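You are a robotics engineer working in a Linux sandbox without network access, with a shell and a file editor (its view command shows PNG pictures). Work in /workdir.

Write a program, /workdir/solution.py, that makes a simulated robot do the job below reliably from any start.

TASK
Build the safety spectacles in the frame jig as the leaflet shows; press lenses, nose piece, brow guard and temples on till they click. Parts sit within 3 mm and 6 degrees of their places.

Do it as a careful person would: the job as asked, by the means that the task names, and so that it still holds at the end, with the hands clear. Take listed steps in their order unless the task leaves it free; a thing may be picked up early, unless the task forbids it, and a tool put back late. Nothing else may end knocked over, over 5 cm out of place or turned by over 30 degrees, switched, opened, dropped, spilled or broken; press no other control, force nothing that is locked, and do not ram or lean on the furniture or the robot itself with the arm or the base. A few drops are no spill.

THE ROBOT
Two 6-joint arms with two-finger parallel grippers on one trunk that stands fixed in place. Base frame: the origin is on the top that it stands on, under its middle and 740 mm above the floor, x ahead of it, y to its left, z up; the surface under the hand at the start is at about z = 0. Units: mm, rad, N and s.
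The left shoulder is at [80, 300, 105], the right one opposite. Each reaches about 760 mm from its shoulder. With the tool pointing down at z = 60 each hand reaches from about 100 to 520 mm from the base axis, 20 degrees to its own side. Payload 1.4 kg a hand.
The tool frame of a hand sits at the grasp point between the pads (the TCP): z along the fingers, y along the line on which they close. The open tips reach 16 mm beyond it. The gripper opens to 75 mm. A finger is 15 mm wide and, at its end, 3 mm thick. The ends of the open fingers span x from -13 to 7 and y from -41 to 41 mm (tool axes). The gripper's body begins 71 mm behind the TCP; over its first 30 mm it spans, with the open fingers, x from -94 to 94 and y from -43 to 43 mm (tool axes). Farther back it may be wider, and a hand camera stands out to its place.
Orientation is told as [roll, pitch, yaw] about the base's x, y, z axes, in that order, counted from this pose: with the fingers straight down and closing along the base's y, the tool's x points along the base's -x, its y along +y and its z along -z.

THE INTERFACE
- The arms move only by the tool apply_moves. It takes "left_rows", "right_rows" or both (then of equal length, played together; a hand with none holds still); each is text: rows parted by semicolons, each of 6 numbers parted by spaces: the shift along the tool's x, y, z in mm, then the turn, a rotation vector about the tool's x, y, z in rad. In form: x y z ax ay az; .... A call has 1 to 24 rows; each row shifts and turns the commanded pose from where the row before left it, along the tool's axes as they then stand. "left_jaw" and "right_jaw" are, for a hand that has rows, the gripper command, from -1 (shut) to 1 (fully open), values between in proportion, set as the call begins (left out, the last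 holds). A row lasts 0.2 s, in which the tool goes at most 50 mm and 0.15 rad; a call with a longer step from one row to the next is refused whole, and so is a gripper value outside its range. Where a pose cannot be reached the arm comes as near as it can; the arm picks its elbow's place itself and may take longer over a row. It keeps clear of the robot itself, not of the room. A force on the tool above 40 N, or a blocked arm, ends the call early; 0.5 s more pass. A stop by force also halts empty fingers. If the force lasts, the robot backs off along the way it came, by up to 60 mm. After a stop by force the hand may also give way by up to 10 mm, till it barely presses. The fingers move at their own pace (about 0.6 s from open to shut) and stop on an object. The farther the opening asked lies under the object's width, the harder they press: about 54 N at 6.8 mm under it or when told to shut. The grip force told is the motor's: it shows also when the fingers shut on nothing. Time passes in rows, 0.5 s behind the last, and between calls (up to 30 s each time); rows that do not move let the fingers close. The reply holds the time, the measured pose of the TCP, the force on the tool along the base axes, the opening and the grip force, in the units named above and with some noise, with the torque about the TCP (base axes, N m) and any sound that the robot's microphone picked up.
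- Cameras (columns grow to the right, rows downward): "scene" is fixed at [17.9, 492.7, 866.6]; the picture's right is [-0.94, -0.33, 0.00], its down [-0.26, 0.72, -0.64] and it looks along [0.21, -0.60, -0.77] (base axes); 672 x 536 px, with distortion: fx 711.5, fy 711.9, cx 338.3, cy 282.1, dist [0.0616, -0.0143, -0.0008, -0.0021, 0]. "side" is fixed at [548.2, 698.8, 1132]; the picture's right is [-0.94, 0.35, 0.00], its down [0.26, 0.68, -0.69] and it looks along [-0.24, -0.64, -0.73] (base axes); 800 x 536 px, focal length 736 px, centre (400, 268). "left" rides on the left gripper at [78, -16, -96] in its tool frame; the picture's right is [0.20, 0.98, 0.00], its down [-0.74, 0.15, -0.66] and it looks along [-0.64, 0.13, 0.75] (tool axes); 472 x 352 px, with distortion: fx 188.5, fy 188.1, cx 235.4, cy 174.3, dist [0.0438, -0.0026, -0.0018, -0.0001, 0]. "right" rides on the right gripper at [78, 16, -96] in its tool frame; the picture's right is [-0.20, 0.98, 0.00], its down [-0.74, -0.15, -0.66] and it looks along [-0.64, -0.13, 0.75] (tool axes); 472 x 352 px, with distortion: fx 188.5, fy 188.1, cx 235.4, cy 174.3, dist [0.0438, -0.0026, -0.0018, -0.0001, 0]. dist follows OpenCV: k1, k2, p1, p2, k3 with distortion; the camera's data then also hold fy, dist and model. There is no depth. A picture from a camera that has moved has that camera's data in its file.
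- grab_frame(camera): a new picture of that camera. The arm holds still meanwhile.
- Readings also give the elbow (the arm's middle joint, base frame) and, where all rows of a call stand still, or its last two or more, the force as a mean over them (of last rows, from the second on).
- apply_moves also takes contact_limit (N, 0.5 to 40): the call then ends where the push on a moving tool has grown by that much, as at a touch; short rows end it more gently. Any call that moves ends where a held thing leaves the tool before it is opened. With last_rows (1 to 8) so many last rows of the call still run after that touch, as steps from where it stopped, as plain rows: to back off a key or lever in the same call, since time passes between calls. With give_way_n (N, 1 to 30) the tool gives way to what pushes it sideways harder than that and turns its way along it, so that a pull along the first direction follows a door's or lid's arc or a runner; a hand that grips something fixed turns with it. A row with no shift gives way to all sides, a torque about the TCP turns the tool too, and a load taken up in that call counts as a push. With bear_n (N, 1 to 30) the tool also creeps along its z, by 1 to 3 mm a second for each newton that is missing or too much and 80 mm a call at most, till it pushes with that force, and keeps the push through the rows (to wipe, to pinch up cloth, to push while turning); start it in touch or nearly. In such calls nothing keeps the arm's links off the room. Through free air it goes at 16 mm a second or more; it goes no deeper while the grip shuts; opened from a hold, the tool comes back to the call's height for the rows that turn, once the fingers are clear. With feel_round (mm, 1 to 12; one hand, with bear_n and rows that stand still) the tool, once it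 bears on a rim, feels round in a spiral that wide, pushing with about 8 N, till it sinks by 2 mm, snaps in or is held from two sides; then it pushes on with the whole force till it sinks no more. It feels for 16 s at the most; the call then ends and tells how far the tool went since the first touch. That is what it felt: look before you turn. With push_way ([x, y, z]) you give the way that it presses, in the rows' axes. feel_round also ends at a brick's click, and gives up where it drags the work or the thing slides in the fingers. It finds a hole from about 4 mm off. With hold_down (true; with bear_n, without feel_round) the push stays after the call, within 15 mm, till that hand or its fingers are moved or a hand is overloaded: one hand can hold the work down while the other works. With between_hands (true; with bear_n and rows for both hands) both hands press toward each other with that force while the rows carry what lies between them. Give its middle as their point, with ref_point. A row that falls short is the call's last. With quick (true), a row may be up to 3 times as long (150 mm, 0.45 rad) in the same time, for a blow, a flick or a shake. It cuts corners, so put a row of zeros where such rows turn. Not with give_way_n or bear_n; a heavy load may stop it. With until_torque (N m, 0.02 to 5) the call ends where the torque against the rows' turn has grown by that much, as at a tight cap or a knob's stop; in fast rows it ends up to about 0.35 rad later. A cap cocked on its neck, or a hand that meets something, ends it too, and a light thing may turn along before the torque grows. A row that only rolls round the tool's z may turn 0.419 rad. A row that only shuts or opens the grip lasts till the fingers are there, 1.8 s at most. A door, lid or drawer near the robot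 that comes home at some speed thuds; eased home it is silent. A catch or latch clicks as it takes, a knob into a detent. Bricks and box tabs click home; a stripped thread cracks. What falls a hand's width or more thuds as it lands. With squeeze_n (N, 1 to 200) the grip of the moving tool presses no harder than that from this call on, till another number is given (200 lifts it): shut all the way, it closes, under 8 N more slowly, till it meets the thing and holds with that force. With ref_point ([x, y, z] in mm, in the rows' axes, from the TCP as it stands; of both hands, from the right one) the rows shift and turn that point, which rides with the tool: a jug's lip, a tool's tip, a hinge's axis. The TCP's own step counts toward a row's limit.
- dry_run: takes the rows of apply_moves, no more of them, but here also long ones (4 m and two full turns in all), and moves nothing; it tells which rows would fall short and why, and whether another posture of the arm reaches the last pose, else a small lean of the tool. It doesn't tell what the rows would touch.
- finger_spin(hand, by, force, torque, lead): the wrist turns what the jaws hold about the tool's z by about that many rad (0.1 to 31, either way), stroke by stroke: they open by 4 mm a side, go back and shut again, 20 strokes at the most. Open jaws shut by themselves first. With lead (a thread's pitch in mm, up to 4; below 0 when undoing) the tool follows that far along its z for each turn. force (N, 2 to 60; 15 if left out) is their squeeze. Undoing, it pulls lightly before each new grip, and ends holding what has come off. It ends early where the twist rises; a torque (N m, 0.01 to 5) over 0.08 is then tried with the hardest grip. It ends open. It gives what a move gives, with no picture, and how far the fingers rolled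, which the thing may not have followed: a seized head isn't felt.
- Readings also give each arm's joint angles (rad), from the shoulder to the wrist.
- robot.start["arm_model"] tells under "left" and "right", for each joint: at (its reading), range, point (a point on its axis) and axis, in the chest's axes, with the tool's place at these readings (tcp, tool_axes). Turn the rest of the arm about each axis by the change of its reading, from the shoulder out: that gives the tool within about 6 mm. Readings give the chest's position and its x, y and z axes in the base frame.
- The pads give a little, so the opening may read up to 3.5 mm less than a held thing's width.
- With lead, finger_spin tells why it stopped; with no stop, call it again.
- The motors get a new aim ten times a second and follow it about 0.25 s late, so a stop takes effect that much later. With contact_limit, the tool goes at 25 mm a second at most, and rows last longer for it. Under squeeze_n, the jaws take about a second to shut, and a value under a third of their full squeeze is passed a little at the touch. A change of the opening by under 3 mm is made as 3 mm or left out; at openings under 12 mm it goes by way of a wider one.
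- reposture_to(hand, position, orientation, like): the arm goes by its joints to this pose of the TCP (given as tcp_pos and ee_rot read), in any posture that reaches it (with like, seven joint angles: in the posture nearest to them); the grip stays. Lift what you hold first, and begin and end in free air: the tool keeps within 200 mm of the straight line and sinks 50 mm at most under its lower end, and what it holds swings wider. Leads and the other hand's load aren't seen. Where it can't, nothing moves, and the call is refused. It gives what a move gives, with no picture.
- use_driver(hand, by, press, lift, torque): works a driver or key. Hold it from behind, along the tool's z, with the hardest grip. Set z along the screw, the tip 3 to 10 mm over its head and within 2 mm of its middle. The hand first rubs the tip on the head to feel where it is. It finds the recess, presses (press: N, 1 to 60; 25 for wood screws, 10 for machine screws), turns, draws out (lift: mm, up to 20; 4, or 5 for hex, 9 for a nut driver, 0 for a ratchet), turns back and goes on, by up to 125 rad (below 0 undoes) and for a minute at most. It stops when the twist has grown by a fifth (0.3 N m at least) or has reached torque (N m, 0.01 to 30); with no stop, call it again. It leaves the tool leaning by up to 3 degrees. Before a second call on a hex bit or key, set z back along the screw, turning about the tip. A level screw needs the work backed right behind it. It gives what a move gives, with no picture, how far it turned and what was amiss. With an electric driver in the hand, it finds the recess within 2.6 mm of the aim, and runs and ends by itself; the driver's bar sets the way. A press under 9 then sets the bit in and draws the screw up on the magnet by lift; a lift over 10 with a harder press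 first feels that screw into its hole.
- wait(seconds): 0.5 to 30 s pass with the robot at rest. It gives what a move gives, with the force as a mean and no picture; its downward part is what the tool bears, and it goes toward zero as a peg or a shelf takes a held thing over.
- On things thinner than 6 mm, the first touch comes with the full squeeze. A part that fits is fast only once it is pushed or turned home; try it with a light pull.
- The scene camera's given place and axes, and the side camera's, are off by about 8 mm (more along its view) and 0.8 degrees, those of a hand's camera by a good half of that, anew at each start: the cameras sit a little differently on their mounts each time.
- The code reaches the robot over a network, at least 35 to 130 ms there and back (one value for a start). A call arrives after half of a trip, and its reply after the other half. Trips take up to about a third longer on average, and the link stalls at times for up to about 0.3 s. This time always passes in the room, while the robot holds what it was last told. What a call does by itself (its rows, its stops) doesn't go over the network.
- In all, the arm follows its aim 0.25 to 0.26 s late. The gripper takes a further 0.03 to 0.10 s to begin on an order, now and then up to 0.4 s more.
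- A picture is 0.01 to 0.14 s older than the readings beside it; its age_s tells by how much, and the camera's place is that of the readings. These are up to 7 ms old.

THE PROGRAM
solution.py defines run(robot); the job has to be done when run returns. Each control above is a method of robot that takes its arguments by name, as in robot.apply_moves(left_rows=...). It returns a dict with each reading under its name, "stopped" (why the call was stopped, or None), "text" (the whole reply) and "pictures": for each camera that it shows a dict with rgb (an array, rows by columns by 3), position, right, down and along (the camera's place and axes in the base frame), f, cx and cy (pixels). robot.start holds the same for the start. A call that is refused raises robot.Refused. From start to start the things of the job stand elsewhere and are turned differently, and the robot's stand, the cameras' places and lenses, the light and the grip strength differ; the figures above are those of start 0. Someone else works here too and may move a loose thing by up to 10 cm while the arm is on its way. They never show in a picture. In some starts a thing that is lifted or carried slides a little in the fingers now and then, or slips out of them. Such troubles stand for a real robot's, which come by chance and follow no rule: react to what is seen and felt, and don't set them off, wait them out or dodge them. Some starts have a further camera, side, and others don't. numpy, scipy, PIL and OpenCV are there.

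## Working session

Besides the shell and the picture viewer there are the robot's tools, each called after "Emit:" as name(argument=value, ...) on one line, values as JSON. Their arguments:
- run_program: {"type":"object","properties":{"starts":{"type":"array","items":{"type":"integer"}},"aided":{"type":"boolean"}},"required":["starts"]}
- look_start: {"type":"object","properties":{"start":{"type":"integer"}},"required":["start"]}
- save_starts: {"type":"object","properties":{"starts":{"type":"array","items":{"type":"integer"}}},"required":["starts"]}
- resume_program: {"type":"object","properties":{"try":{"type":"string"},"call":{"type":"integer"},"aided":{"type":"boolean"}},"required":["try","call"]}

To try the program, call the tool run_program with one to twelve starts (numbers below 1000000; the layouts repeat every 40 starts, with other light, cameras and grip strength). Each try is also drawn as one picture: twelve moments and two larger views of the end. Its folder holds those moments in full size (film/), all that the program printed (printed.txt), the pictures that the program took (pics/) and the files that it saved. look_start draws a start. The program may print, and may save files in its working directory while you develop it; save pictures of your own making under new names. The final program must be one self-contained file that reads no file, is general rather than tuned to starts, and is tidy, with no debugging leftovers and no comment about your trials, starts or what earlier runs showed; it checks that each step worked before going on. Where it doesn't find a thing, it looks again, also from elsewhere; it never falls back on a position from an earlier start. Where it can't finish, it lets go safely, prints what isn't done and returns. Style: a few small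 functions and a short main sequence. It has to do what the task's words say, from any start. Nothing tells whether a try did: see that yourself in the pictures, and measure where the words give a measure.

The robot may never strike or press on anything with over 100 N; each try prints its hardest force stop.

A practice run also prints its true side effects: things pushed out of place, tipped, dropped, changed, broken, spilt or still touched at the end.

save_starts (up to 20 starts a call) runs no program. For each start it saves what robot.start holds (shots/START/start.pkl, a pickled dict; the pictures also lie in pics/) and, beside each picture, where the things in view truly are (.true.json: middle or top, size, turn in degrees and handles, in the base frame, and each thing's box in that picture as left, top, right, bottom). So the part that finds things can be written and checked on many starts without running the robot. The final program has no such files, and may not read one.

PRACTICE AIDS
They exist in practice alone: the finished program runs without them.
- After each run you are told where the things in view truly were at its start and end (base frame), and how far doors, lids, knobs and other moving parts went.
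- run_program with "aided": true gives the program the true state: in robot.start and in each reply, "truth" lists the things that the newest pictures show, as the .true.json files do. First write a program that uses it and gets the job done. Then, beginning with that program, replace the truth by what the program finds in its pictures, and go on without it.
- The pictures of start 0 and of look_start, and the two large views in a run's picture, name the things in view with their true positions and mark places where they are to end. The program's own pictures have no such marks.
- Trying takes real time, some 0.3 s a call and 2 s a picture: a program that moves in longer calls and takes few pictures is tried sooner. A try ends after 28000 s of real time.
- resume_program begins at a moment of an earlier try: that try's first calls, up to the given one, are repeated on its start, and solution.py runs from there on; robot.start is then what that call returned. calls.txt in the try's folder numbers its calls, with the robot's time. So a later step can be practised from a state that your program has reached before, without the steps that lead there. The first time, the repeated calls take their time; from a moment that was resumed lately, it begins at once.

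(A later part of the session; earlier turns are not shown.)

```bash
cd /workdir; cat src/f_look.py
```

```text
# ---------------------------------------------------------------- looking

def hidden(bench, view, *without):
    """What the robot and the fitted parts cover in a view, but for some parts or an arm's fingers."""
    things = [(part.shape.solids, part.place) for part in bench.parts if part.fitted and part not in without]
    things += [(BASES + MAST * int(view.camera[2, 3] > 600), np.eye(4))]
    balls = []
    for arm in (bench.right, bench.left):
        things.append((finger_solids(arm.opening()) * (arm not in without) + palm_solids(arm.opening()), arm.tool()))
        things += [(arm.load.shape.solids, arm.tool() @ arm.held)] if arm.load and arm.load not in without else []
        (centres,), radii = arm.body(arm.angles(), 0)
        balls += zip(carry(inv(view.camera), centres[:21]), radii)
    mask = view.mask(things)
    for centre, radius in balls:
        if centre[2] > 3 * radius:
            size = FINE * view.focal[0] * radius / centre[2]
            cv2.circle(mask, view.spots(centre[None])[0].astype(int), int(size), 1, -1)
    return mask


def viewpoints(bench, arm, point, distance, toward=(0, 0, -1), spread=0.35):
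    """Clear joint angles from which the hand's camera sees a point over the fingers, in about the direction toward."""
    ray = np.array([-0.3, -0.06 * np.sign(arm.eye[1, 3]), 0.95])
    back = inv(pose(Rotation.align_vectors([ray], [(0, 0, 1)])[0].as_matrix(), arm.eye[:3, 3] + distance * ray))
    along = pose(Rotation.align_vectors([toward], [(0, 0.01, 1)])[0].as_matrix(), point)
    leans = sorted(bench.dice.normal(0, spread, (300, 2)), key=norm)
    angles, room = arm.solve([along @ twist(turn(z=bench.dice.uniform(0, 360)), np.r_[0, 0, 0, lean, 0]) @ back
                              for lean in leans])
    angles = angles[room > 0.08][:80]
    return angles[bench.room(arm, angles, arm.opening()) > 15] if len(angles) else angles


def look_at(bench, arm, point, distance, toward=(0, 0, -1), spread=0.35, unlike=()):
    """A view of a point from about so far, if possible from elsewhere than the views in unlike."""
    for wider in (1, 1.15, 1.3, 1.6):
        options = viewpoints(bench, arm, point, distance * wider, toward, spread * wider ** 2)
        if len(options):
            costs = norm(options - arm.angles(), axis=1) + np.arange(len(options)) / 8
            for view in unlike:
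                costs -= np.minimum(norm((arm.chain(options)[0] @ arm.eye - view.camera)[:, :3, 3], axis=1), 100) / 6
            bench.travel(arm, options[np.argmin(costs)])
            return arm.look()
    raise NoWay("no clear place to look from")


def find_eye(arm):
    """Learns where the camera truly sits from its picture of the open fingers."""
    view, opening = arm.look(), arm.opening()
    view.camera = arm.eye
    palm = view.mask([(palm_solids(opening), np.eye(4))])
    fit = fit_near(Shape(finger_solids(opening), GREY), view, palm, np.eye(4), doubt(6, 0.3), 5)
    print("eye", arm.side, fmt(fit.place), round(fit.quality, 2), fit.values[-1])  #D
    arm.eye = inv(fit.place) @ arm.eye if fit.quality > 0.7 else arm.eye
    return fit.quality > 0.7


def anchored(bench, view, mm):
    """The view, with its camera, which may be so many mm off, set right by the frame if that shows well."""
    bench.note_frame(flat(bench.frame))
    fit = fit_near(FRAME, view, hidden(bench, view), bench.frame, doubt(mm, 0.8), mm)
    print("  anchor", bench.robot.n, fmt(fit.place, bench.frame), round(fit.quality, 2), fit.counts)  #D
    if fit.quality > 0.55 and fit.counts[0] > 120:
        view.camera = bench.frame @ inv(fit.place) @ view.camera
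    return view


def fixed_views(bench):
    for camera in sorted(set(bench.robot.start["pictures"]) - {"left", "right"}):
        picture = bench.robot.grab_frame(camera=camera)["pictures"][camera]
        view = View(picture, camera_pose(picture))
        yield view if bench.frame is None else anchored(bench, view, 15)


def overviews(bench, near=None):
    """Views of the bench: of a point from the right hand, from the fixed cameras, then of one place after another."""
    views = []
    for _ in range(0 if near is None else 3):
        with suppress(NoWay):
            views.append(look_at(bench, bench.right, near, 210, unlike=views))
            yield views[-1]
    if bench.frame is not None:
        bench.park(bench.right)
    yield from fixed_views(bench)
    for reach, bearing in product((260, 400, 170), (25, -15, 55, 5, -45, 40)):
        point = np.r_[bench.right.pivots[0, :2], 0] + carry(turn(z=bearing), (reach, 0, 0))
        with suppress(NoWay):
            yield look_at(bench, bench.right, point, 250)


def spot_frame(bench, view):
    fits = spot(view, hidden(bench, view), FRAME, UPRIGHT, lambda point: 100 < point[0] < 480 and abs(point[1]) < 500)
    return fits[0].place if fits and fits[0].quality > 0.6 and fits[0].misfit < 0.12 else None


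def find_frame(bench):
    for view in overviews(bench):
        place = spot_frame(bench, view)
        if place is not None:
            bench.frame = flat(place)
            return
    raise Trouble("the frame is not to be seen")


def calibrate(bench, arm, count, distance):
    """Learns the errors of an arm's joint readings from views of the frame; the right arm also fixes its place."""
    seen, used, first = arm.seen, [arm.angles()] + [readings for readings, _ in arm.seen], flat(bench.frame)
    scales = np.r_[[0.04] * 6, 2, 2, 2, [20, 20, 0.05] if arm is bench.right else [0.1, 0.1, 0.001]]

    def adopt(values):
        arm.bias, bench.frame = values[:6], twist(first, np.r_[values[9:11], 0, 0, 0, values[11]])
        arm.move_base(shift(*(arm.home - arm.tool(arm.zero + arm.bias) - arm.base)[:3, 3] + values[6:9]))

    def misses(shares):
        adopt(shares * scales)
        cameras = arm.chain([readings + arm.bias for readings, _ in seen])[0] @ arm.eye
        steps = gap(cameras @ np.array([local for _, local in seen]) @ shift(z=25), bench.frame @ shift(z=25))
        return np.r_[(steps * [1, 1, 1, 150, 100, 150]).ravel(), shares]

    for attempt in range(count + 8):
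        options = viewpoints(bench, arm, carry(bench.frame, (0, 0, 25)), distance + 10 * attempt % 70, spread=0.45)
        if len(options):
            novelty = norm((options[:, None] - used) * [3, 2, 2, 2, 2, 1], axis=2).min(1)
            used.append(options[np.argmax(novelty) if seen else 0])
            bench.travel(arm, used[-1])
            view = arm.look()
            guess = bench.frame if len(seen) > 1 else spot_frame(bench, view)
            fit = fit_near(FRAME, view, hidden(bench, view), bench.frame if guess is None else guess, doubt(15, 5), 6)
            print("cal", fmt(fit.place, bench.frame), round(fit.quality, 2), fit.counts, fit.values[-1].round(2))  #D
            if fit.quality > 0.7 and fit.counts[0] > 150:
                seen.append((arm.angles() - arm.bias, inv(view.camera) @ fit.place))
                result = least_squares(misses, np.zeros(12), loss="soft_l1").x
                adopt(result * scales)
        if len(seen) >= count:
            print("bias", arm.side, arm.bias * 1e3, arm.base[:3, 3], fmt(bench.frame), np.std(misses(result)[:-12].reshape(-1, 6), 0))  #D
            return
    raise Trouble("the frame is not to be seen from the hand")


def known_things(bench, part, view):
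    """What in a view is known not to be a part that is looked for."""
    things = [(other.shape.solids, shift(*step) @ other.place) for other in bench.parts
              if other.place is not None and other is not part for step in around(4)[:7 if other.shape is TEMPLE else 1]]
    alike = part.shape is TEMPLE or part.shape.paint is BLACK and not part.handled
    return hidden(bench, view, part) | view.mask(things + [(FRAME.solids, bench.frame)] * alike)


def lately_at(part, point):
    return part.last_at is not None and norm((point - part.last_at)[:2]) < 130


def on_bench(bench, part, point):
    """Whether a point is where a part may be."""
    x, y, _ = carry(inv(bench.frame), point)
    on_jig = abs(x) < 95 and abs(y) < 45
    return (-340 < x < 335 and -330 < y < 210 or lately_at(part, point)) and not (on_jig and part.stands())


def spot_part(bench, part, view, kind):
    """Fits of a kind of part to what in a view may be the part."""
    return spot(view, known_things(bench, part, view), kind.shape, kind.ways_to_lie(), partial(on_bench, bench, part))


def sighting(bench, part, view, shunned):
    """Roughly where a view shows a part, away from shunned points, or None. Where it fell, a poor likeness will do."""
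    for fit in spot_part(bench, part, view, part):
        middle = carry(fit.place, part.shape.middle)
        if ((fit.quality > 0.45 and fit.misfit < 0.13 or part.handled and lately_at(part, middle) and fit.quality > 0.3)
                and all(norm((middle - point)[:2]) > 25 for point in shunned)):
            print("found", bench.robot.n, part.name, middle, round(fit.quality, 2), round(fit.misfit, 3))  #D
            return fit.place
    return None


def search(bench, parts, shunned=()):
    """Finds roughly where parts are."""
    for view in overviews(bench, parts[0].last_at):
        for part in parts:
            taken = [twin.middle() for twin in bench.twins(part) if twin.place is not None and twin.stands()]
            if part.place is None:
                bench.note(part, sighting(bench, part, view, [*shunned, *taken]))
        if all(part.place is not None for part in parts):
            return
    raise Trouble("not to be seen: " + ", ".join(part.name for part in parts if part.place is None))


def refit(bench, view, part, place, doubts):
    fit = fit_near(part.shape, view, hidden(bench, view, part), place, doubts, 2.5)
    print("  refit", bench.robot.n, part.name, fit.values[:6] * DEG, round(fit.quality, 2), fit.counts, fit.values[-1].round(2))  #D
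    snap(bench, [view], part, fit.place)  #D
    return fit


def same_patch(patch, view, cover, shape):
    """The patch in another view that shows the same thing, in a list that is empty if there is none."""
    eye = patch.view.camera[:3, 3]
    line = eye + np.outer(np.linspace(0, 70, 30) - eye[2], patch.ray / patch.ray[2]) - view.camera[:3, 3]
    options = [(norm(np.cross(line, other.ray), axis=1).min() / shape.size + abs(np.log(other.span / patch.span)) / 10, other)
               for other in patches(view, cover, shape, lambda point: True)]
    return [other for miss, other in sorted(options, key=lambda option: option[0])[:1] if miss < 0.3]


def look_over(bench, part, place, spread=0.35, unlike=()):
    """A close view of a part at a place, from above. A thin part is seen from its side too, a long one across."""
    middle = carry(place, part.shape.middle)
    side = place[:3, 0] * np.sign(place[1, 0] + place[0, 0] / 3) * (not part.crown and abs(place[2, 0]) < 0.5)
    if part.shape is TEMPLE and unlike and abs(place[2, 2]) < 0.7:
        side = np.cross(place[:3, 2], UP)
        side *= np.sign(side @ (middle - unlike[-1].camera[:3, 3]))
    view = look_at(bench, bench.right, middle, max(150, 1.45 * part.shape.size), -UP - 0.7 * side, spread, unlike)
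    return anchored(bench, view, 4) if part.handled and norm(middle - bench.frame[:3, 3]) < 140 else view


def fit_loose(bench, part, fits):
    """The fit of a part to the patch of the first of some fits and to a view from elsewhere. It may lean on things."""
    shape, first = part.shape, fits[0].patch
    view = look_over(bench, part, fits[0].place, 0.45, [first.view])
    cover = known_things(bench, part, view)

    def fitted(guess, doubts, only=None):
        middle, back = shift(*carry(guess, shape.middle)), shift(*-carry(guess, shape.middle)) @ guess
        sights = sights_of(shape, first.view, first.hidden, lambda values: twist(middle, values) @ back)
        sights += sights_of(shape, view, cover, lambda values: twist(twist(middle, values), values[6:]) @ back)
        sights = [sight for sight in sights if only in (None, sight.shape.paint)]
        return Fit(sights, np.r_[doubts, doubt(1, 0.5)], (6, 4, 3, 2, 2))

    pair = [first] + same_patch(first, view, cover, shape)
    guesses = [lay(shape, rest, pair, bench.dice)[0][1] for rest in part.ways_to_lie()]
    leaning = [fitted(guess, doubt(8, 20)) for guess in guesses + [fit.place for fit in fits[:2]] + [part.place]]
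    leaning = sorted(leaning, key=lambda fit: -fit.score * (carry(fit.place, shape.points)[:, 2].min() > -4))
    lying = [fitted(part.settled(fit.place), doubt([8, 8, 2], [1, 1, 15])) for fit in leaning[:2] + fits[:1]]
    fit = max(lying + leaning[:1], key=lambda fit: fit.score * (1.15 if fit in lying else 1))
    if [sight.shape.paint for sight in fit.sights] == [BLACK, WHITE] * 2:  # a lens: its side blurs its outline
        label = fitted(fit.place, doubt(8, 0.3), WHITE)
        print("   label", label.values[:3], label.qualities)  #D
        fit.place = label.place if label.qualities.min() > 0.7 else fit.place
    print("  loose", bench.robot.n, part.name, len(pair), carry(fit.place, part.shape.middle), fit.place[2, :3], fit.qualities, [round(f.score) for f in lying], [round(f.score) for f in leaning])  #D
    snap(bench, [first.view, view], part, fit.place)  #D
    return fit


def close_look(bench, part, kind, view):
    """The fit of a kind of part to a view of where the part should be, or None."""
    def way(fit):
        return norm(carry(fit.place, kind.shape.middle) - part.middle())

    if part.lost and part.shape is TEMPLE:  # on its tongue it is seen nearly end on, and dark on the dark frame
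        seat = bench.frame @ part.seat
        fit = refit(bench, view, part, seat, doubt([1.5, 1.5, 2], 3))
        if fit.qualities.min() > 0.6 and apart(fit.place, seat)[0] < 5:
            return fit
    reach = 130 if not part.stands() else 90 if part.shape is TEMPLE else 35
    fits = [fit for fit in spot_part(bench, part, view, kind) if way(fit) < reach]
    print("locate", bench.robot.n, kind.name, " ".join(f"{f.quality:.2f}/{f.misfit:.3f}/{f.counts[0]}" for f in fits))  #D
    if part.stands():
        fit = max((refit(bench, view, kind, kind.settled(guess), doubt([5, 5, 1.5], [1, 1, 5]))
                   for guess in [fit.place for fit in fits[:1]] + [part.place]), key=lambda fit: fit.score)
    elif fits:
        fit = fit_loose(bench, kind, fits)
    else:
        return None
    return fit if fit.share > 0.55 else None


def socket_down(bench, part):
    """The nose piece's pose with its two like faces told apart: the lower one has the dark socket."""
    normal = part.place[:3, 2] * np.sign(part.place[:3, 2] @ (bench.right.pivots[0] + 900 * UP - part.middle()))
    views = []
    for _ in range(4):
        views.append(look_at(bench, bench.right, part.middle(), 140, -UP - normal, 0.25, views))
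        place = refit(bench, views[-1], part, part.place, doubt(2, 2)).place
        camera = carry(inv(place), views[-1].camera[:3, 3]) - 6 * UP
        if abs(camera[2]) > 0.4 * norm(camera):
            face = carry(place, list(product((-4.2, 0, 4.2), (-1.5, 0, 1.5), [12 * (camera[2] > 0)])))
            rim, middle, other_rim = views[-1].colours(views[-1].project(face).reshape(3, 3, 2))[..., 1].mean(1)
            print("  socket", bench.robot.n, camera / norm(camera), rim, middle, other_rim)  #D
            flipped = (middle < 0.75 * min(rim, other_rim)) == (camera[2] > 0)
            return part.place @ shift(z=12) @ turn(y=180) if flipped else part.place
    return part.place


def locate(bench, part):
    """Finds from close by just how a part lies; where it is not, searches again."""
    shunned, views, seat = [], [], bench.frame @ part.seat
    part.lost = part.last_at is not None and norm((part.last_at - seat[:3, 3])[:2]) < 45
    if part.lost and part.place is None:
        part.place = seat
    for _ in range(12):
        if part.place is None:
            search(bench, [part], shunned)
        try:
            views.append(look_over(bench, part, part.place, unlike=views))
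        except NoWay:
            shunned, views, part.place = shunned + [part.middle()], [], None
            continue
        kinds = [part] + [twin for twin in bench.twins(part)
                          if twin.shape is not part.shape and not (twin.handled or part.handled)]
        fits = {kind: close_look(bench, part, kind, views[-1]) for kind in kinds}
        kind = max(kinds, key=lambda kind: fits[kind].score if fits[kind] else 0)
        if kind is not part:
            part.place, views = kind.place, []
        if fits[kind]:
            bench.note(kind, fits[kind].place)
            if kind is part:
                return
        elif len(views) > 2 and part.stands():
            part.handled, views = True, []
        elif len(views) > 1 and not part.stands():
            shunned, views, part.place = shunned + [part.middle()], [], None
    raise Trouble(f"the {part.name} is not to be seen from close by")


FIRM, IN_HAND, SLID = doubt(0.6, 0.5), doubt([2, 0.7, 2], [0.7, 2, 0.7]), doubt([6, 0.7, 6], [0.7, 15, 0.7])


def slid(held, step):
    """The pose in the tool of a part that has slid about the fingertips."""
    return twist(TIPS, step) @ inv(TIPS) @ held


def sight_frame(bench, view):
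    """Notes how the frame, with the parts that are fast on it, lies as the right hand has it before it."""
    guess, fast = flat(bench.frame), [part for part in bench.parts if part.fitted and part.crown]
    sights = [Sight(FRAME, view, hidden(bench, view) | view.mask([(JIG_STOPS, guess)]), partial(twist, guess))]

    def where(k, values):
        return twist(guess, values) @ shift(*values[6 + 2 * k:8 + 2 * k]) @ fast[k].seat

    for k, part in enumerate(fast):
        cover = hidden(bench, view, *bench.parts[:max(bench.parts.index(part) + 1, 2)])
        sights.append(Sight(part.shape.faces[0][-1], view, cover, partial(where, k)))
    doubts = np.r_[doubt([3, 3, 1.5], [0.5, 0.5, 1]), [0.5] * 2 * len(fast)]
    fit = Fit(sights, doubts, (7, 5, 3, 2, 2))
    fit = fit if fit.share > 0.75 else max(fit, best_fit(sights, doubts, around(3)[1:]), key=lambda fit: fit.score)
    print("  frame", bench.robot.n, fmt(fit.place), round(fit.share, 2), fit.qualities, fit.counts, fit.values[6:6 + 2 * len(fast)])  #D
    if max(fit.share, fit.quality - 0.2) < 0.45:
        snap(bench, [view], None, bench.frame, "lost")  #D
        raise Trouble("the frame is not in its place")
    bench.note_frame(fit.place)


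def seen_home(bench, part):
    """Whether a look from one place or another, over the frame's middle, shows a part in its seat."""
    views, outward = [], bench.frame[:3, 0] * np.sign(part.seat[0, 3])
    for _ in range(4):
        views.append(look_at(bench, bench.right, part.middle(), 160, 0.8 * outward - UP, unlike=views))
        sight_frame(bench, views[-1])
        fit = refit(bench, views[-1], part, part.place, doubt([1, 1, 2], 1.5))
        if (fit.qualities > (0.5, 0.6)).any() and fit.counts.sum() > 40 and apart(fit.place, part.place)[0] < 4:
            return True
    return False


def sight_load(bench, view, touching=False):
    """Notes how the part sits in the right hand. Its touch on the peg or rim tells the depth that a picture doesn't."""
    part, held, tool = bench.right.load, bench.right.held, bench.right.tool()
    sights = sights_of(part.shape, view, hidden(bench, view, part), lambda values: tool @ slid(held, values))

    def felt(values):
        feet = carry(inv(bench.frame @ part.seat) @ sights[0].where(values), part.feet)
        return (feet[:, 2].min() - part.entry) / 0.3 * touching

    fit = Fit(sights, FIRM * ([4, 1, 4, 1, 1, 1] if touching else 1), (2, 2, 2), felt=felt)
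    for doubts, tilts, gain in ((IN_HAND, [0], 1.2), (SLID, (-0.25, 0, 0.25), 1.8)):
        if fit.qualities[0 if part.shape is TEMPLE else -1] < 0.7:
            starts = [(x, 0, z, 0, tilt, 0) for x, z, tilt in product((-4, 0, 4), (-2, 2), tilts)]
            moved = best_fit(sights, doubts, starts, felt=felt)
            print("   moved?", moved.values[:6] * DEG, moved.qualities, moved.counts, round(moved.score / (fit.score + 1), 2))  #D
            fit = moved if moved.score > gain * fit.score and moved.share > np.clip(fit.share + 0.15, 0.4, 0.55) else fit
    bench.right.held = slid(held, fit.values)
    print("  load", bench.robot.n, "touch" * bool(touching), fit.values[:6] * DEG, fit.qualities, fit.counts, fit.values[6:], "off", fmt(fit.place, bench.frame @ part.seat))  #D
    snap(bench, [view], part, fit.place, "touch" * bool(touching))  #D


def feel_eye(bench):
    """Learns how far the right fingertips are from their camera by touching the frame's brow with them."""
    arm, brow = bench.right, shift(47, 20, FRAME_TOP) @ turn(z=90) @ DOWN
    arm.jaws(0)
    bench.travel(arm, arm.hover(bench.frame @ brow @ inv(TIPS), TIPS, 20))
    arm.nudge(arm.hover(bench.frame @ brow @ inv(TIPS), TIPS, 12))
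    sight_frame(bench, arm.look())
    arm.line_up(TIPS, bench.frame @ brow, 1)
    found = arm.feel(TIPS, FRAME_TOP + 3, FRAME_TOP - 9)
    sight_frame(bench, arm.look())
    local = inv(bench.frame) @ arm.tool()
    arm.rise(40)
    bench.open(arm, 75)
    if not found:
        raise Trouble("the frame is not to be felt")
    ray = (TIPS - arm.eye)[:3, 3]
    arm.eye = shift(*ray * ((local @ lowest_tip(local))[2, 3] - FRAME_TOP) / (local[2, :3] @ ray)) @ arm.eye
    print("felt eye", fmt(local @ TIPS)[:3], local[2, :3])  #D


def sight_hands(bench, part, giver, mm, degrees):
    """Learns from both hands' cameras how a part sits in the giver's hand and how the hands stand to each other."""
    right, left, held = bench.right, bench.left, giver.held
    views, tools = {arm: arm.look() for arm in (right, left)}, {arm: arm.tool() for arm in (right, left)}
    tips = tools[left] @ TIPS

    def error(values):
        return twist(tips, values[6:]) @ inv(tips)

    def seen(owner, looker, local):
        """Where the camera of one hand, taken to be where it is read, sees what rides with either hand."""
        def where(values):
            moves = {right: np.eye(4), left: error(values)}
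            return inv(moves[looker]) @ moves[owner] @ tools[owner] @ local(values)
        return where

    sights = [sight for arm, view in views.items() for sight in
              sights_of(part.shape, view, hidden(bench, view, part), seen(giver, arm, partial(slid, held)))]
    sights += [Sight(Shape(finger_solids(arm.opening()), GREY, 2.5), views[other], hidden(bench, views[other], arm),
                     seen(arm, other, lambda values: np.eye(4))) for arm, other in ((right, left), (left, right))]
    fit = best_fit(sights, np.r_[IN_HAND, doubt(mm, degrees)], [np.r_[0, 0, 0, 0, 0, 0, step] for step in around(mm)])
    print("  hands", bench.robot.n, "slid", fit.values[:6] * DEG, "left", fit.values[6:12] * DEG, fit.qualities, fit.counts)  #D
    if fit.qualities[:-2].max() < 0.5 or mm > 3 and fit.qualities[-2:].max() < 0.5:
        raise Trouble(f"the {part.name} is not as expected in the hand")
    giver.held = slid(held, fit.values)
    left.move_base(error(fit.values))
    views[left].camera = error(fit.values) @ views[left].camera  #D
    snap(bench, views.values(), part, giver.tool() @ giver.held, "hands")  #D
```

```bash
cd /workdir; cat src/e_bench.py; sed -n 283,296p src/g_job.py
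```

```text
# ---------------------------------------------------------------- parts

# The tool's pose in the part's frame, the part's width there, and by how much the fingers come at it askew.
Grip = namedtuple("Grip", "tool width cost skew", defaults=[np.eye(4)])
ACROSS_X, ACROSS_Y, ACROSS_Z = turn(z=90) @ DOWN, DOWN, turn(x=90) @ DOWN
UPRIGHT, UPSIDE_DOWN = [np.eye(4)], [turn(y=180)]
ROUGH, DIAGONAL = 20, 40  # the costs of a grip that only serves to move a part, and of one on its corners
ON_EDGE, ON_SIDE = [turn(x=90), turn(x=-90)], [turn(y=90), turn(y=-90)]


def block(*sides):
    return prism(oblong(*sides[:4]), *sides[4:])


def boxes(solids, place):
    """Each solid's bounding box, as the way into its frame and its half sizes."""
    corners = [np.vstack(solid[0]) for solid in solids]
    return [(inv(place @ shift(*(each.min(0) + each.max(0)) / 2)), np.ptp(each, axis=0) / 2) for each in corners]


def clearance(blocks, centres, radii=0):
    """How far each row of balls stays from the boxes."""
    room = np.full(centres.shape[:-2], np.inf)
    for inward, half in blocks:
        outside = np.abs(carry(inward, centres)) - half
        distance = norm(np.maximum(outside, 0), axis=-1) + np.minimum(outside.max(-1), 0)
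        room = np.minimum(room, (distance - radii).min(-1))
    return room


def on_table(shape, place):
    return shift(z=-carry(place, shape.points)[:, 2].min()) @ place


def pinches(shape, point, facing, width, cost, pitches=range(0, 360, 10)):
    """The grips with the fingertips at a point in which nothing wider comes between the fingers."""
    for pitch, roll in product(pitches, (0, 180)):
        tool = shift(*point) @ facing @ turn(y=pitch) @ turn(z=roll) @ inv(TIPS)
        x, y, z = carry(inv(tool), shape.points).T
        between = (z < 17) & (x < 8) & (x > 0.86 * (z - 16) - 5.5)
        if (np.abs(y[between]) < width / 2 + 0.8).all() and (z > -52).all():
            yield Grip(tool, width, cost)


class Part:
    """A part and its seat in the frame.

    Its feet meet the peg or rim at entry mm over the seat, and it is on once they have sunk from there by sink.
    A low part is then pressed on its crown. spots tell where it may be pinched, turns how it may lie, stages how it
    may be set down to be taken anew, and stand is the board that it waits on.
    """

    def __init__(self, name, shape, seat, entry, sink, spots, turns, stages=(), feet=((0, 0, 0),), crown=None,
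                 stand=(), squeeze=200, clicks=True):
        self.name, self.shape, self.seat, self.entry, self.sink = name, shape, shift(*seat), entry, sink
        self.feet, self.crown, self.stand, self.squeeze, self.clicks = feet, crown, stand, squeeze, clicks
        self.rests, self.stages = ([on_table(shape, each) for each in ways] for ways in (turns, stages))
        self.place = self.last_at = None  # last_at: the point on the table over which it was last known to be
        self.fitted = self.handled = self.lost = False
        self.jammed = False  # it was pressed where it lies and did not click
        self.misses = 0
        self.grips = [grip for spot in spots for grip in pinches(shape, *spot)]

    def middle(self):
        return carry(self.place, self.shape.middle)

    def stands(self):
        """Whether it is still on its board."""
        return bool(self.stand) and not self.handled

    def ways_to_lie(self):
        on_stand = [shift(z=-self.stand[0][0][0][0, 2])] if self.stand else []
        return on_stand if self.stands() else on_stand + self.rests

    def settled(self, place):
        """The nearest pose in which it lies in one of its ways, at its own level if that is plainly higher."""
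        rests = [flat(place @ inv(rest)) @ rest for rest in self.ways_to_lie()]
        rest = min(rests, key=lambda rest: sum(apart(rest, place)))
        off = carry(place, self.shape.middle) - carry(rest, self.shape.middle)
        return shift(*off * [1, 1, off[2] > 5 and not self.stands()]) @ rest


def lens(name, shape, side):
    spots = [((x * side, 0, z), ACROSS_Y, 35.8, x / 20 + z / 4) for x in (5, 8) for z in (2.3, 3)]
    spots += [((x * side, 0, 3), ACROSS_Y, 35.8, ROUGH) for x in (-6, 0, 13)]
    spots += [((x, 0, 3), ACROSS_Z, 6, ROUGH) for x in (-14, 14)]
    spots += [((0, 0, 3), turn(z=5 * side) @ ACROSS_X, 47, ROUGH + 3)]
    feet = [(x * side, -17.8, 0) for x in (-9, 14)]
    stand = [block(-46, 46, -42, 150, -20, -12), block(-11, 11, -11, 11, -12, -1)]
    return Part(name, shape, (35 * side, -2.85, 24.2), 2.4, 0, spots, UPRIGHT + UPSIDE_DOWN, UPRIGHT, feet, 5.6, stand)


def nose_piece():
    spots = [((0, y, z), ACROSS_X, 12, abs(z - 5) / 3 + y / 2) for y in (0, 2, 4) for z in (5, 7)]
    spots += [((x, y, 6), ACROSS_Z, 12, ROUGH + abs(x) / 2) for x, y in ((0, -2), (0, 2), (8, -15), (-8, -15))]
    spots += [((0, -14, z), ACROSS_X, 22.8, ROUGH + 1) for z in (4, 8)]
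    for yaw, y in product(range(15, 180, 15), (-6, -1, 4)):
        points = carry(turn(z=-yaw), NOSE.points)
        span = points[np.abs(points[:, 1] - y) < 6, 0]
        middle = carry(turn(z=yaw), ((span.min() + span.max()) / 2, y, 5))
        spots.append((middle, turn(z=yaw) @ ACROSS_X, np.ptp(span), DIAGONAL + np.ptp(span) / 10, (-30, -15, 0, 15, 30, 180)))
    turns = UPRIGHT + [turn(x=-90), turn(y=90) @ turn(z=-12), turn(y=-90) @ turn(z=12)]
    return Part("nose piece", NOSE, (0, 6.8, 26.85), 6.15, 2, spots, turns, turns + UPSIDE_DOWN, crown=12, squeeze=16)


def brow_guard():
    spots = [((x, 0, 6), ACROSS_Y, 8, abs(abs(x) - 22) / 10) for x in (-42, -27, -22, 22, 27, 42)]
    spots += [((x, y, 6.4), ACROSS_Z, 12.8, 1) for x in (-8, 0, 8) for y in (-1.5, 1.5)]
    turns = UPRIGHT + UPSIDE_DOWN + ON_EDGE
    return Part("brow guard", GUARD, (0, 21, 26.85), 5.15, 1.5, spots, turns, (), [(-30, 0, 0), (30, 0, 0)], 12.3)


PEG = [block(-46, 46, -40, 40, -8, 0), block(-1.3, 1.3, -3, 3, 0, 12)]


def shield(name, shape, side):
    spots = [((5 * side, y, z), ACROSS_X, 1.6, cost)
             for y, z, cost in ((-2, 26, 0), (-8, 18, 1), (-20, 10, 2), (-27, 7, ROUGH), (0, 36, ROUGH))]
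    spots += [((5 * side, -13.6, 5), ACROSS_Y, 41.1, ROUGH + 4), ((4.5 * side, 2, 21), ACROSS_Z, 42, ROUGH),
              ((side, 0, 2.8), ACROSS_Z, 5.6, ROUGH), ((side, 0, 2.8), ACROSS_Y, 11.7, ROUGH)]
    on_collar = turn(y=-90 * side) @ twist(np.eye(4), np.array([0, 0, 0, 0, -0.183, -0.204]) * side)
    turns = UPRIGHT + [turn(y=90 * side), on_collar, turn(y=-8 * side) @ turn(x=-90)]
    return Part(name, shape, (69 * side, 15, 37.5), 20.5, 5, spots, turns, UPRIGHT, stand=PEG, clicks=False)


def temple(name, side):
    spots = [((0, 0, z), ACROSS_X, 4.2, cost) for z, cost in ((45, 0), (60, 0.75), (22, ROUGH), (32, ROUGH), (70, ROUGH))]
    spots += [((0, 0, z), ACROSS_Y, 12.3 - z / 12.4, ROUGH) for z in (22, 32, 45, 60, 70)]
    spots += [((0, 0, z), ACROSS_Y, width, ROUGH + 4) for z, width in ((7, 11.4), (85, 7.2))]
    spots += [((0, 0, z), ACROSS_X, width, ROUGH + 4) for z, width in ((7, 6.2), (85, 5.6))]
    return Part(name, TEMPLE, (69 * side, 15, 44.5), 13.5, 5, spots, ON_SIDE + [turn(x=-91.5), turn(x=83)], stand=PEG)


def all_parts():
    """The parts in the leaflet's order."""
    return [lens("right lens", RIGHT_LENS, 1), lens("left lens", LEFT_LENS, -1), nose_piece(), brow_guard(),
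            shield("right shield", RIGHT_SHIELD, 1), shield("left shield", LEFT_SHIELD, -1),
            temple("right temple", 1), temple("left temple", -1)]


# ---------------------------------------------------------------- the bench

# Fixed things around the frame, in its axes.
HINGE = [block(64.5, 73.7, 6.2, 25, 26, 37.5), block(67.7, 70.3, 12.1, 17.9, 37, 58), block(28, 32, 19, 23, 26, 32)]
JIG = [block(-88, 88, -39, 39, 0, 8), block(-78, 78, -29, 29, 8, 26.8), block(-1.6, 1.6, 4, 9.6, 26, 33)]
JIG_STOPS = [block(31, 45, -34, -25.3, 8, 26.8), block(-45, -31, -34, -25.3, 8, 26.8)]
ROOM = [block(-2000, 2000, -2000, 2000, -100, 0), block(-2000, 2000, 390, 500, 0, 900),
        block(330, 500, -2000, 2000, 0, 900),
        block(-900, -330, -150, 400, 0, 45), block(-900, -330, 185, 400, 0, 280)]
LEAFLET = boxes([block(-260, 260, -2, 330, -200, 0)], shift(y=186) @ turn(x=54))
UNSEEN = [block(105, 600, -200, 200, 0, 135), block(-600, -105, -200, 200, 0, 135)]
UNKNOWN = [block(0, 900, -900, 900, -100, 135), block(520, 900, -900, 900, 0, 280), block(0, 900, -600, -415, 0, 900)]
BASES = [block(22, 98, 198, 402, 0, 12), block(22, 98, 262, 338, 0, 70)]
BASES += mirrored(BASES, 1)
MAST = [block(-30, 70, -50, 50, 0, 110), block(-10, 50, -30, 30, 0, 900)]


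def between_bodies(body, other):
    """How far each pose of one arm's balls stays from the other arm's."""
    (centres, radii), ((fixed,), sizes) = body, other
    big = sizes > 10
    balls = norm(centres[:, :, None] - fixed[big], axis=3) - sizes[big]
    points = cKDTree(fixed[~big]).query(centres, distance_upper_bound=120)[0] - 3
    return (np.minimum(balls.min(2), points) - radii).min(1)


class Bench:
    """The two arms and what is known of the things around them."""

    def __init__(self, robot):
        self.robot, self.right, self.left = robot, Arm(robot, "right"), Arm(robot, "left")
        self.right.other, self.left.other = self.left, self.right
        self.parts = all_parts()
        self.frame = None
        self.unseen = UNSEEN  # where tall things may stand that are not yet found
        self.stands = {}
        self.dice = np.random.default_rng(0)

    def twins(self, part):
        return [twin for twin in self.parts if twin is not part and twin.shape.paint is part.shape.paint]

    def note(self, part, place):
        part.place = place
        if part.stands() and place is not None:
            self.stands[part] = boxes(part.stand, place)

    def note_frame(self, place):
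        self.frame = place
        for part in self.parts:
            part.place = place @ part.seat if part.fitted else part.place

    def blocks(self, without=None):
        if self.frame is None:
            return boxes(MAST + UNKNOWN, np.eye(4))
        blocks = boxes(JIG + ROOM + HINGE + mirrored(HINGE) + self.unseen, self.frame) + boxes(MAST + BASES[::2], np.eye(4))
        blocks += [(inward @ inv(self.frame), half) for inward, half in LEAFLET] + sum(self.stands.values(), [])
        for part in self.parts:
            if part.place is not None and part is not without:
                blocks += boxes(part.shape.solids, part.place)
            if part.lost and part is not without:  # it may have dropped onto its seat
                blocks += boxes(part.shape.solids, self.frame @ part.seat)
        return blocks

    def room(self, arm, angles, opening, without=None, other=None):
        """How far the arm stays from the things, from itself and from the other arm, for rows of joint angles."""
        centres, radii = arm.body(angles, opening, arm.load is not without)
        own = (norm(centres[:, 15:, None] - centres[:, None, :6], axis=3).min(2) - radii[15:]).min(1) - LINK_RADIUS
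        other = other or arm.other.body(arm.other.angles(), arm.other.opening())
        return np.min([clearance(self.blocks(without), centres[:, 3:], radii[3:]), own - 6,
                       between_bodies((centres, radii), other)], 0)

    def route(self, arm, goal, opening):
        """Joint angles at the corners of a clear way to the goal. Ways branch out from both ends till two join."""
        start, dice = arm.angles(), self.dice
        ends, tips = self.room(arm, [start, goal], opening) - 1, arm.chain([start, goal])[0][:, None, :3, 3]

        def clear(one, other):
            way = np.array(arm.between(one, other, 12))
            need = np.minimum((ends[:, None] + 0.15 * norm(arm.chain(way)[0][:, :3, 3] - tips, axis=2)).min(0), 16)
            return all((self.room(arm, way[k::4], opening) >= need[k::4]).all() for k in (2, 0, 1, 3) if k < len(way))

        if clear(start, goal):
            return [start, goal]
        trees, exits = ([[start]], [[goal]]), [list(dice.permutation(arm.ways_out(end))) for end in (start, goal)]
        for side in (0, 1) * 400:
            ways, onward = trees[side], trees[1 - side]
            way = ways[0 if exits[side] else dice.integers(len(ways))]
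            lift = dice.uniform([-0.3, -1, -0.7, -0.7, -0.4, -0.4], [0.3, 0.2, 0.7, 0.7, 0.4, 0.4])
            step = (lift + dice.uniform(0, 1, 6) ** 2 * (onward[0][0] - way[-1])) * dice.uniform(0.1, 1)
            corner = exits[side].pop() if exits[side] else arm.within_limits(way[-1] + step)
            if clear(way[-1], corner):
                ways.append(way + [corner])
                for rest in sorted(onward, key=lambda rest: norm(rest[-1] - corner) * dice.uniform(1, 2))[:3]:
                    if clear(corner, rest[-1]):
                        return (ways[-1] + rest[::-1])[::1 - 2 * side]
        raise NoWay(f"no clear way for the {arm.side} arm")

    def travel(self, arm, goal):
        corners, rows = self.route(arm, goal, arm.opening()), []
        for start, end in zip(corners, corners[1:]):
            past = end + arm.drag(end) * np.clip((end - start) / 0.02, -1, 1)
            rows += arm.between(start, past, 32) + [past] if (end != start).any() or not rows else []
        arm.play(rows)
        arm.synced = False

    def open(self, arm, opening):
        """Opens the empty fingers, higher up if they would meet something here."""
        for _ in range(3):
            if min(self.room(arm, [arm.angles()], each)[0] for each in np.linspace(arm.opening(), opening, 9)) > 6:
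                break
            arm.rise(15)
        arm.jaws(opening)

    def parking(self, arm):
        """Joint angles at which an arm is out of the other's way and out of the cameras' view."""
        options = np.array([(swing, 0.1, 1.2, 0.8, np.pi / 2, 0) for swing in (-0.5, -0.25, 0, 0.1)])
        centres, radii = arm.body(options, 75, loaded=False)
        return options[np.argmax(np.minimum(clearance(self.blocks(), centres[:, 7:], radii[7:]), 30))]

    def parked(self, arm):
        return arm.body(self.parking(arm), 75, loaded=False)

    def park(self, arm):
        if np.abs(self.parking(arm) - arm.angles()).max() > 0.1:
            self.travel(arm, self.parking(arm))
def ranked(bench, part, grips, costs):
    """The usable grips, best first. After picks that failed, chance has a say."""
    costs = costs + bench.dice.uniform(0, 3 * part.misses, len(costs))
    return [grips[k] for k in np.argsort(costs) if costs[k] < np.inf]


def first_grip(bench, part, wanted):
    """The best grip on the part as it lies: one that suits its seat, else one that leads on to a wanted one, or None."""
    square = [grip for grip in part.grips if grip.cost < DIAGONAL]
    for grips in (square, askew(square, part.place), part.grips, askew(part.grips, part.place)):
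        costs = table_costs(bench, part, part.place, grips)
        later = seat_costs(bench, part, grips)
        print(part.name, "grips", len(grips), np.isfinite(later).sum(), np.isfinite(costs).sum(), "best", (costs / 2 + later).min(initial=99))  #D
        for grip in ranked(bench, part, grips, costs / 2 + later):
```

```bash
cd /workdir; cat src/a_geo.py src/c_vision.py
```

```text
"""Builds the safety spectacles in the frame jig. Lengths are in mm, poses are 4 x 4 matrices."""
from collections import namedtuple
from contextlib import suppress
from functools import partial
from itertools import product

import cv2
import numpy as np
from numpy.linalg import inv, norm
from scipy.optimize import least_squares
from scipy.spatial import cKDTree
from scipy.spatial.transform import Rotation


class Trouble(Exception):
    """A step did not work."""


class NoWay(Trouble):
    """A move could not be planned."""


# ---------------------------------------------------------------- poses

def pose(axes=np.eye(3), at=(0, 0, 0)):
    result = np.eye(4)
    result[:3, :3], result[:3, 3] = axes, at
    return result


def shift(x=0, y=0, z=0):
    return pose(at=(x, y, z))


def turn(x=0, y=0, z=0):
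    """A turn by degrees about x, then y, then z."""
    return pose(Rotation.from_euler("xyz", (x, y, z), degrees=True).as_matrix())


def carry(frame, points):
    """Points given in a frame, or in each of several frames, in the base frame."""
    origin = frame[:, None, :3, 3] if frame.ndim > 2 else frame[:3, 3]
    return np.asarray(points) @ np.swapaxes(frame[..., :3, :3], -1, -2) + origin


def twist(frame, step):
    """The pose shifted by step[:3] and turned about its own origin by the rotation vector step[3:6]."""
    return pose(cv2.Rodrigues(np.array(step[3:6], float))[0] @ frame[:3, :3], frame[:3, 3] + step[:3])


def gap(goal, start):
    """The twist that takes start to goal."""
    spin = Rotation.from_matrix(goal[..., :3, :3] @ np.swapaxes(start[..., :3, :3], -1, -2))
    return np.concatenate([goal[..., :3, 3] - start[..., :3, 3], spin.as_rotvec()], -1)


def apart(one, other):
    """Distance and angle in degrees between two poses."""
    step = gap(one, other)
    return norm(step[:3]), np.degrees(norm(step[3:]))


def flat(place):
    """The pose on the table under a place."""
    return shift(*place[:2, 3]) @ turn(z=np.degrees(np.arctan2(place[1, 0], place[0, 0])))


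def doubt(mm, degrees):
    """The twist by which a pose may be off."""
    return np.r_[np.broadcast_to(mm, 3), np.radians(np.broadcast_to(degrees, 3))]


def ramp(value, low, high):
    return np.clip((value - low) / (high - low), 0, 1)


DOWN, UP = turn(y=180), np.array([0, 0, 1])

# ---------------------------------------------------------------- vision

FINE = 4  # masks are drawn this many times finer than the picture
BLUR = 0.4  # pixels by which an outline may seem to swell


def camera_pose(picture):
    axes = Rotation.from_matrix(np.c_[picture["right"], picture["down"], picture["along"]])
    return pose(axes.as_matrix(), picture["position"])


def peek(mask, spots):
    columns, rows = np.round(spots).astype(int).T
    return mask[np.clip(rows, 0, mask.shape[0] - 1), np.clip(columns, 0, mask.shape[1] - 1)] > 0


def across(steps):
    return steps[:, ::-1] * [1, -1] / np.maximum(norm(steps, axis=1), 1e-9)[:, None]


class View:
    """A picture and the pose of its camera."""

    def __init__(self, picture, camera):
        self.camera = camera
        self.rgb = picture["rgb"].astype(np.float32)
        bright = self.rgb[self.rgb.min(-1) >= np.percentile(self.rgb.min(-1), 75)]
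        self.rgb *= 195 / np.median(bright, 0)
        self.size = np.array(self.rgb.shape[1::-1])
        self.focal = np.array([picture["f"], picture.get("fy", picture["f"])])
        self.centre = np.array([picture["cx"], picture["cy"]])
        self.lens = np.array(picture.get("dist", np.zeros(5)), float)

    def pixels(self, local):
        k1, k2, p1, p2, k3 = self.lens
        x, y = (local[:, :2] / np.maximum(local[:, 2:], 1)).T
        r = np.minimum(x * x + y * y, 6)
        gain = 1 + r * (k1 + r * (k2 + r * k3))
        return self.centre + self.focal * np.c_[x * gain + 2 * p1 * x * y + p2 * (r + 2 * x * x),
                                                y * gain + 2 * p2 * x * y + p1 * (r + 2 * y * y)]

    def project(self, points):
        return self.pixels(carry(inv(self.camera), points))

    def rays(self, pixels):
        camera = np.array([[self.focal[0], 0, self.centre[0]], [0, self.focal[1], self.centre[1]], [0, 0, 1]])
        flat = cv2.undistortPoints(np.array(pixels, float).reshape(-1, 1, 2), camera, self.lens)[:, 0]
        return np.c_[flat, np.ones(len(flat))] @ self.camera[:3, :3].T

    def ground(self, pixels, level):
        """The points at a level that pixels show."""
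        rays = self.rays(pixels)
        return self.camera[:3, 3] + rays * (level - self.camera[2, 3]) / np.minimum(rays[:, 2:], -1e-3)

    def spots(self, local):
        """Where points in the camera's frame lie in a mask, which has no distortion."""
        return np.clip((local[:, :2] / np.maximum(local[:, 2:], 1) * self.focal + self.centre) * FINE, -3e4, 3e4)

    def mask(self, things):
        """The silhouette of things, each given as solids and a pose."""
        mask = np.zeros(self.size[::-1] * FINE, np.uint8)
        for solids, place in things:
            local = inv(self.camera) @ place
            for solid in solids:
                if carry(local, np.vstack(solid[0]))[:, 2].min() < 5:
                    continue
                pairs = [[np.round(8 * self.spots(carry(local, loop))).astype(np.int32) for loop in pair]
                         for pair in solid]
                for loops in zip(*pairs):
                    cv2.fillPoly(mask, loops, 1, shift=3)
                for a, b in pairs:
                    for wall in np.stack([a, np.roll(a, -1, 0), np.roll(b, -1, 0), b], 1):
                        cv2.fillConvexPoly(mask, wall, 1, shift=3)
        return mask

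    def outline(self, shape, place, hidden):
        """The shape's points that lie on its visible outline, their pixels and their outward normals."""
        local = inv(self.camera) @ place
        points, ahead = carry(local, shape.points), carry(local, shape.points + 0.1 * shape.directions)
        mask, spots, pixels = self.mask([(shape.solids, place)]), self.spots(points), self.pixels(points)
        steps = self.spots(ahead) - spots
        outward = np.where(peek(mask, spots + 1.7 * across(steps)), -1, 1)[:, None]
        normals = across(steps) * outward
        keep = (points[:, 2] > 10) & (pixels > 4).all(1) & (pixels < self.size - 5).all(1)
        keep &= norm(steps, axis=1) * points[:, 2] > 0.03 * FINE * self.focal[0]
        for reach in (-FINE, -1.7, 1.7, 2 * FINE):
            keep &= peek(mask, spots + reach * normals) == (reach < 0)
        for reach in (-2, 0, 2.5):
            keep &= ~peek(hidden, spots + reach * FINE * normals)
        return shape.points[keep], pixels[keep], (across(self.pixels(ahead) - pixels) * outward)[keep]

    def straightened(self):
        """The picture as masks are laid out."""
        flat = (np.mgrid[:self.size[0], :self.size[1]].T.reshape(-1, 2) - self.centre) / self.focal
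        return self.colours(self.pixels(np.c_[flat, np.ones(len(flat))]).reshape(*self.size[::-1], 2))

    def colours(self, pixels):
        pixels = pixels.astype(np.float32)
        return cv2.remap(self.rgb, pixels[..., 0], pixels[..., 1], cv2.INTER_LINEAR, borderMode=cv2.BORDER_REPLICATE)

    def edges(self, tone, pixels, normals, reach):
        """Along each normal, the pixel where the thing's colour ends, and how clear that edge is."""
        if not len(pixels):
            return pixels, np.zeros(0)
        offsets = np.arange(-2 * reach - 5, 2 * reach + 6) / 2
        lines = pixels[:, None] + offsets[:, None] * normals[:, None]
        colours = sum(self.colours(lines + side * across(normals)[:, None]) for side in (-0.7, 0, 0.7)) / 3
        likeness, slope = tone(*tints(colours)), norm(colours[:, 2:] - colours[:, :-2], axis=2)
        slope = (slope[:, :-2] + 2 * slope[:, 1:-1] + slope[:, 2:]) / 4
        before, here, after, offsets = slope[:, 2:-4], slope[:, 3:-3], slope[:, 4:-2], offsets[5:-5]
        clear = np.clip(likeness[:, 2:-8] - likeness[:, 8:-2], 0, 1) * np.minimum(here / 15, 1)
        clear *= (here >= before) & (here >= after)
        best = np.arange(len(pixels)), np.argmax(clear * np.sqrt(here) * np.exp(-0.7 * (offsets / reach) ** 2), 1)
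        bend = np.minimum(before[best] - 2 * here[best] + after[best], -1e-6)
        offset = offsets[best[1]] + np.clip((before[best] - after[best]) / bend, -1, 1) / 4
        return pixels + offset[:, None] * normals, clear[best]


# hidden masks what covers the shape in the view; where gives the shape's pose for the values of a fit
Sight = namedtuple("Sight", "shape view hidden where")


def sights_of(shape, view, hidden, where):
    return [Sight(each, view, hidden, where) for each in shape.shown(where(np.zeros(12)), view)]


class Fit:
    """The values, zero within their doubts, that lay the outlines of shapes on the edges in views.

    felt gives a further miss for the values. place is the first shape's pose; for each sight, counts holds how many
    points of the outline were found, and qualities their share.
    """

    def __init__(self, sights, doubts, reaches=(6, 4, 2, 2), start=(), felt=lambda values: 0):
        self.sights, self.felt = sights, felt
        self.doubts = np.r_[doubts, [BLUR] * len(sights)]
        self.values = np.r_[start, np.zeros(len(self.doubts) - len(start))]
        for reach in reaches:
            self.matches = []
            for shape, view, hidden, where in sights:
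                points, pixels, normals = view.outline(shape, where(self.values), hidden)
                self.matches.append((points, normals, *view.edges(shape.paint.tone, pixels, normals, reach)))
            for scale in (reach / 2, reach / 3, reach / 4):
                self.improve(scale)
        found = [(np.abs(misses) < 0.8) & (match[-1] > 0.08) for misses, match in zip(self.misses(), self.matches)]
        self.counts = np.array([each.sum() for each in found])
        self.qualities = self.counts / [max(len(each), 12) for each in found]
        self.share = self.counts.sum() / max(sum(map(len, found)), 12)
        self.place, self.quality, self.score = sights[0].where(self.values), self.qualities[0], self.counts @ self.qualities

    def misses(self, step=0):
        values = self.values + step
        return [((sight.view.project(carry(sight.where(values), points)) - edges) * normals).sum(1) + swell
                for sight, (points, normals, edges, _), swell in zip(self.sights, self.matches, values[-len(self.sights):])]

    def improve(self, scale):
        steps = np.vstack([0 * self.doubts, np.diag(self.doubts) / 1000])
        misses, *moved = (np.concatenate([*self.misses(step), [self.felt(self.values + step)]]) for step in steps)
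        slopes, clear = (moved - misses) * 1000, np.concatenate([match[-1] for match in self.matches])
        weights = np.minimum(3 * clear, 1) * (clear > 0.08) / (1 + (misses[:-1] / scale) ** 2) ** 2 / max(scale, 1) ** 2
        weighted = slopes * np.r_[weights, 1]
        pull = weighted @ misses + self.values / self.doubts
        self.values = self.values - self.doubts * np.linalg.solve(weighted @ slopes.T + np.eye(len(pull)), pull)


def around(mm):
    return np.vstack([np.zeros(3), mm * np.eye(3), -mm * np.eye(3)])


def best_fit(sights, doubts, starts, **options):
    """The best of the fits that begin at several values."""
    rough = max((Fit(sights, doubts, (10, 6, 3), start, **options) for start in starts), key=lambda fit: fit.score)
    return Fit(sights, doubts, (3, 2, 2), rough.values, **options)


def fit_near(shape, view, hidden, guess, doubts, mm):
    """The best fit of a shape from starts so many mm around a guess."""
    return best_fit(sights_of(shape, view, hidden, partial(twist, guess)), doubts, around(mm))


# A patch of paint: pixels on its rim, their span, the ray through its middle, and each pixel's distance from the paint.
Patch = namedtuple("Patch", "view hidden rim span ray distance")


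def bulk(mask, width):
    """A mask without its small holes and without strips narrower than so many pixels."""
    loops = cv2.findContours(mask, cv2.RETR_LIST, cv2.CHAIN_APPROX_SIMPLE)[0]
    for loop in (loop for loop in loops if cv2.contourArea(loop) < 4 * width ** 2):
        cv2.fillPoly(mask, [loop], 1)
    return cv2.morphologyEx(mask, cv2.MORPH_OPEN, cv2.getStructuringElement(cv2.MORPH_ELLIPSE, [int(width) | 1] * 2))


def patches(view, hidden, shape, allowed):
    """The patches over allowed ground that have a shape's paint and about its size."""
    covered = cv2.dilate(hidden[::FINE, ::FINE], np.ones((3, 3)))
    painted = shape.paint.patch(*tints(cv2.GaussianBlur(view.straightened(), (0, 0), 0.7))) & (covered == 0)
    painted = cv2.morphologyEx(painted.astype(np.uint8), cv2.MORPH_OPEN, np.ones((2, 2)))
    painted = cv2.morphologyEx(painted, cv2.MORPH_CLOSE, np.ones((4, 4)))
    if shape.paint is BLACK:
        painted = bulk(painted, 11 * view.focal[0] / view.camera[2, 3])
    rims = [rim for rim in cv2.findContours(painted, cv2.RETR_EXTERNAL, cv2.CHAIN_APPROX_NONE)[0] if len(rim) > 16]
    distance = cv2.distanceTransform(cv2.drawContours(1 - covered, rims, -1, 0, -1), cv2.DIST_L2, 3)
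    for rim in (rim[:, 0] for rim in rims):
        ray = view.camera[:3, :3] @ np.r_[((rim.min(0) + rim.max(0)) / 2 - view.centre) / view.focal, 1]
        depth, span = (view.camera[2, 3] - 15) / max(-ray[2], 0.01), norm(np.ptp(rim, axis=0))
        free = rim[~peek(cv2.dilate(covered, np.ones((3, 3))), rim)]
        if (ray[2] < -0.2 and len(free) > max(10, 0.55 * len(rim)) and 0.3 < span * depth / view.focal[0] / shape.size < 2.6
                and allowed(view.camera[:3, 3] + ray * depth)):
            yield Patch(view, hidden, free[::len(free) // 50 + 1], span, ray / norm(ray), distance)


def cloud_spots(view, points, places):
    clouds = carry(inv(view.camera) @ places, points)
    return view.spots(clouds.reshape(-1, 3)).reshape(len(places), -1, 2) / FINE


def centred(points, places, patches):
    """The places, shifted so that the points lie amid the patches. With a single patch they keep their level."""
    places, eye, ray = places.copy(), patches[0].view.camera[:3, 3], patches[0].ray
    middles = carry(places, points).mean(1)
    places[:, :3, 3] += eye + ray * (middles[:, 2:] - eye[2]) / ray[2] - middles
    sideways = [np.eye(3) - np.outer(patch.ray, patch.ray) for patch in patches]
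    for _ in range(3):
        pull = 0
        for (view, _, _, _, ray, _), side in zip(patches, sideways):
            spots, local = cloud_spots(view, points, places), carry(inv(view.camera) @ places, points).mean(1)
            off = view.spots(ray[None] @ view.camera[:3, :3] * 100) / FINE - (spots.min(1) + spots.max(1)) / 2
            pull += off * local[:, 2:] / view.focal @ view.camera[:3, :2].T @ side
        places[:, :3, 3] += pull @ inv(sum(sideways) + np.diag([0, 0, 0.02]))
    return places


def misfits(points, places, patches):
    """How badly the points match the patches at each place, as a share of their span."""
    costs = 0
    for view, _, rim, span, _, distance in patches:
        spots = cloud_spots(view, points, places)
        columns, rows = np.clip(spots, 0, view.size - 1).round().astype(int).T
        costs += (distance[rows, columns].mean(0) + [cKDTree(each).query(rim)[0].mean() for each in spots]) / span
    return costs / len(patches)


def lay(shape, rest, patches, dice=None):
    """The misfits and places, best first, of a shape turned in a rest to match patches. With dice it may lean."""
    points = shape.shown(rest, patches[0].view)[0].points
    points = points[::len(points) // 200 + 1]
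    yaws = np.linspace(0, 360, max(30, int(0.6 * shape.size)), endpoint=False)
    places = centred(points, np.array([turn(z=yaw) @ rest for yaw in yaws]), patches)
    costs = misfits(points, places, patches)
    costs += (costs > np.minimum(np.roll(costs, 1), np.roll(costs, -1))) * 0.03
    for spread in (1, 0.8, 0.6, 0.4, 0.25, 0.15) if dice else ():
        best = places[np.argsort(costs)[:8]] @ shift(*shape.middle)
        steps = dice.normal(0, spread * doubt(shape.size / 12, [22, 22, 10]), (30, 6)) * np.linspace(0, 1, 30)[:, None]
        places = np.array([twist(place, step) for place in best for step in steps]) @ shift(*-shape.middle)
        sunk = np.maximum(-2 - carry(places, points)[..., 2].min(1), 0)
        costs = misfits(points, places, patches) + sunk / shape.size / 2
    return [(costs[k], places[k]) for k in np.argsort(costs)]


def spot(view, hidden, shape, rests, allowed):
    """Fits of a shape, lying in one of its rests, to the patches of its paint."""
    fits = []
    for patch in patches(view, hidden, shape, allowed):
        matches = sorted((match for rest in rests for match in lay(shape, rest, [patch])), key=lambda match: match[0])
        for misfit, place in (match for match in matches[:5] if match[0] < 0.25):
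            fit = Fit(sights_of(shape, view, hidden, partial(twist, place)), doubt([9, 9, 4], [2, 2, 12]), (5, 3, 2, 2))
            fit.misfit, fit.patch = misfit, patch
            fits.append(fit)
    return sorted(fits, key=lambda fit: fit.misfit - (fit.quality + fit.share) / 8)
```

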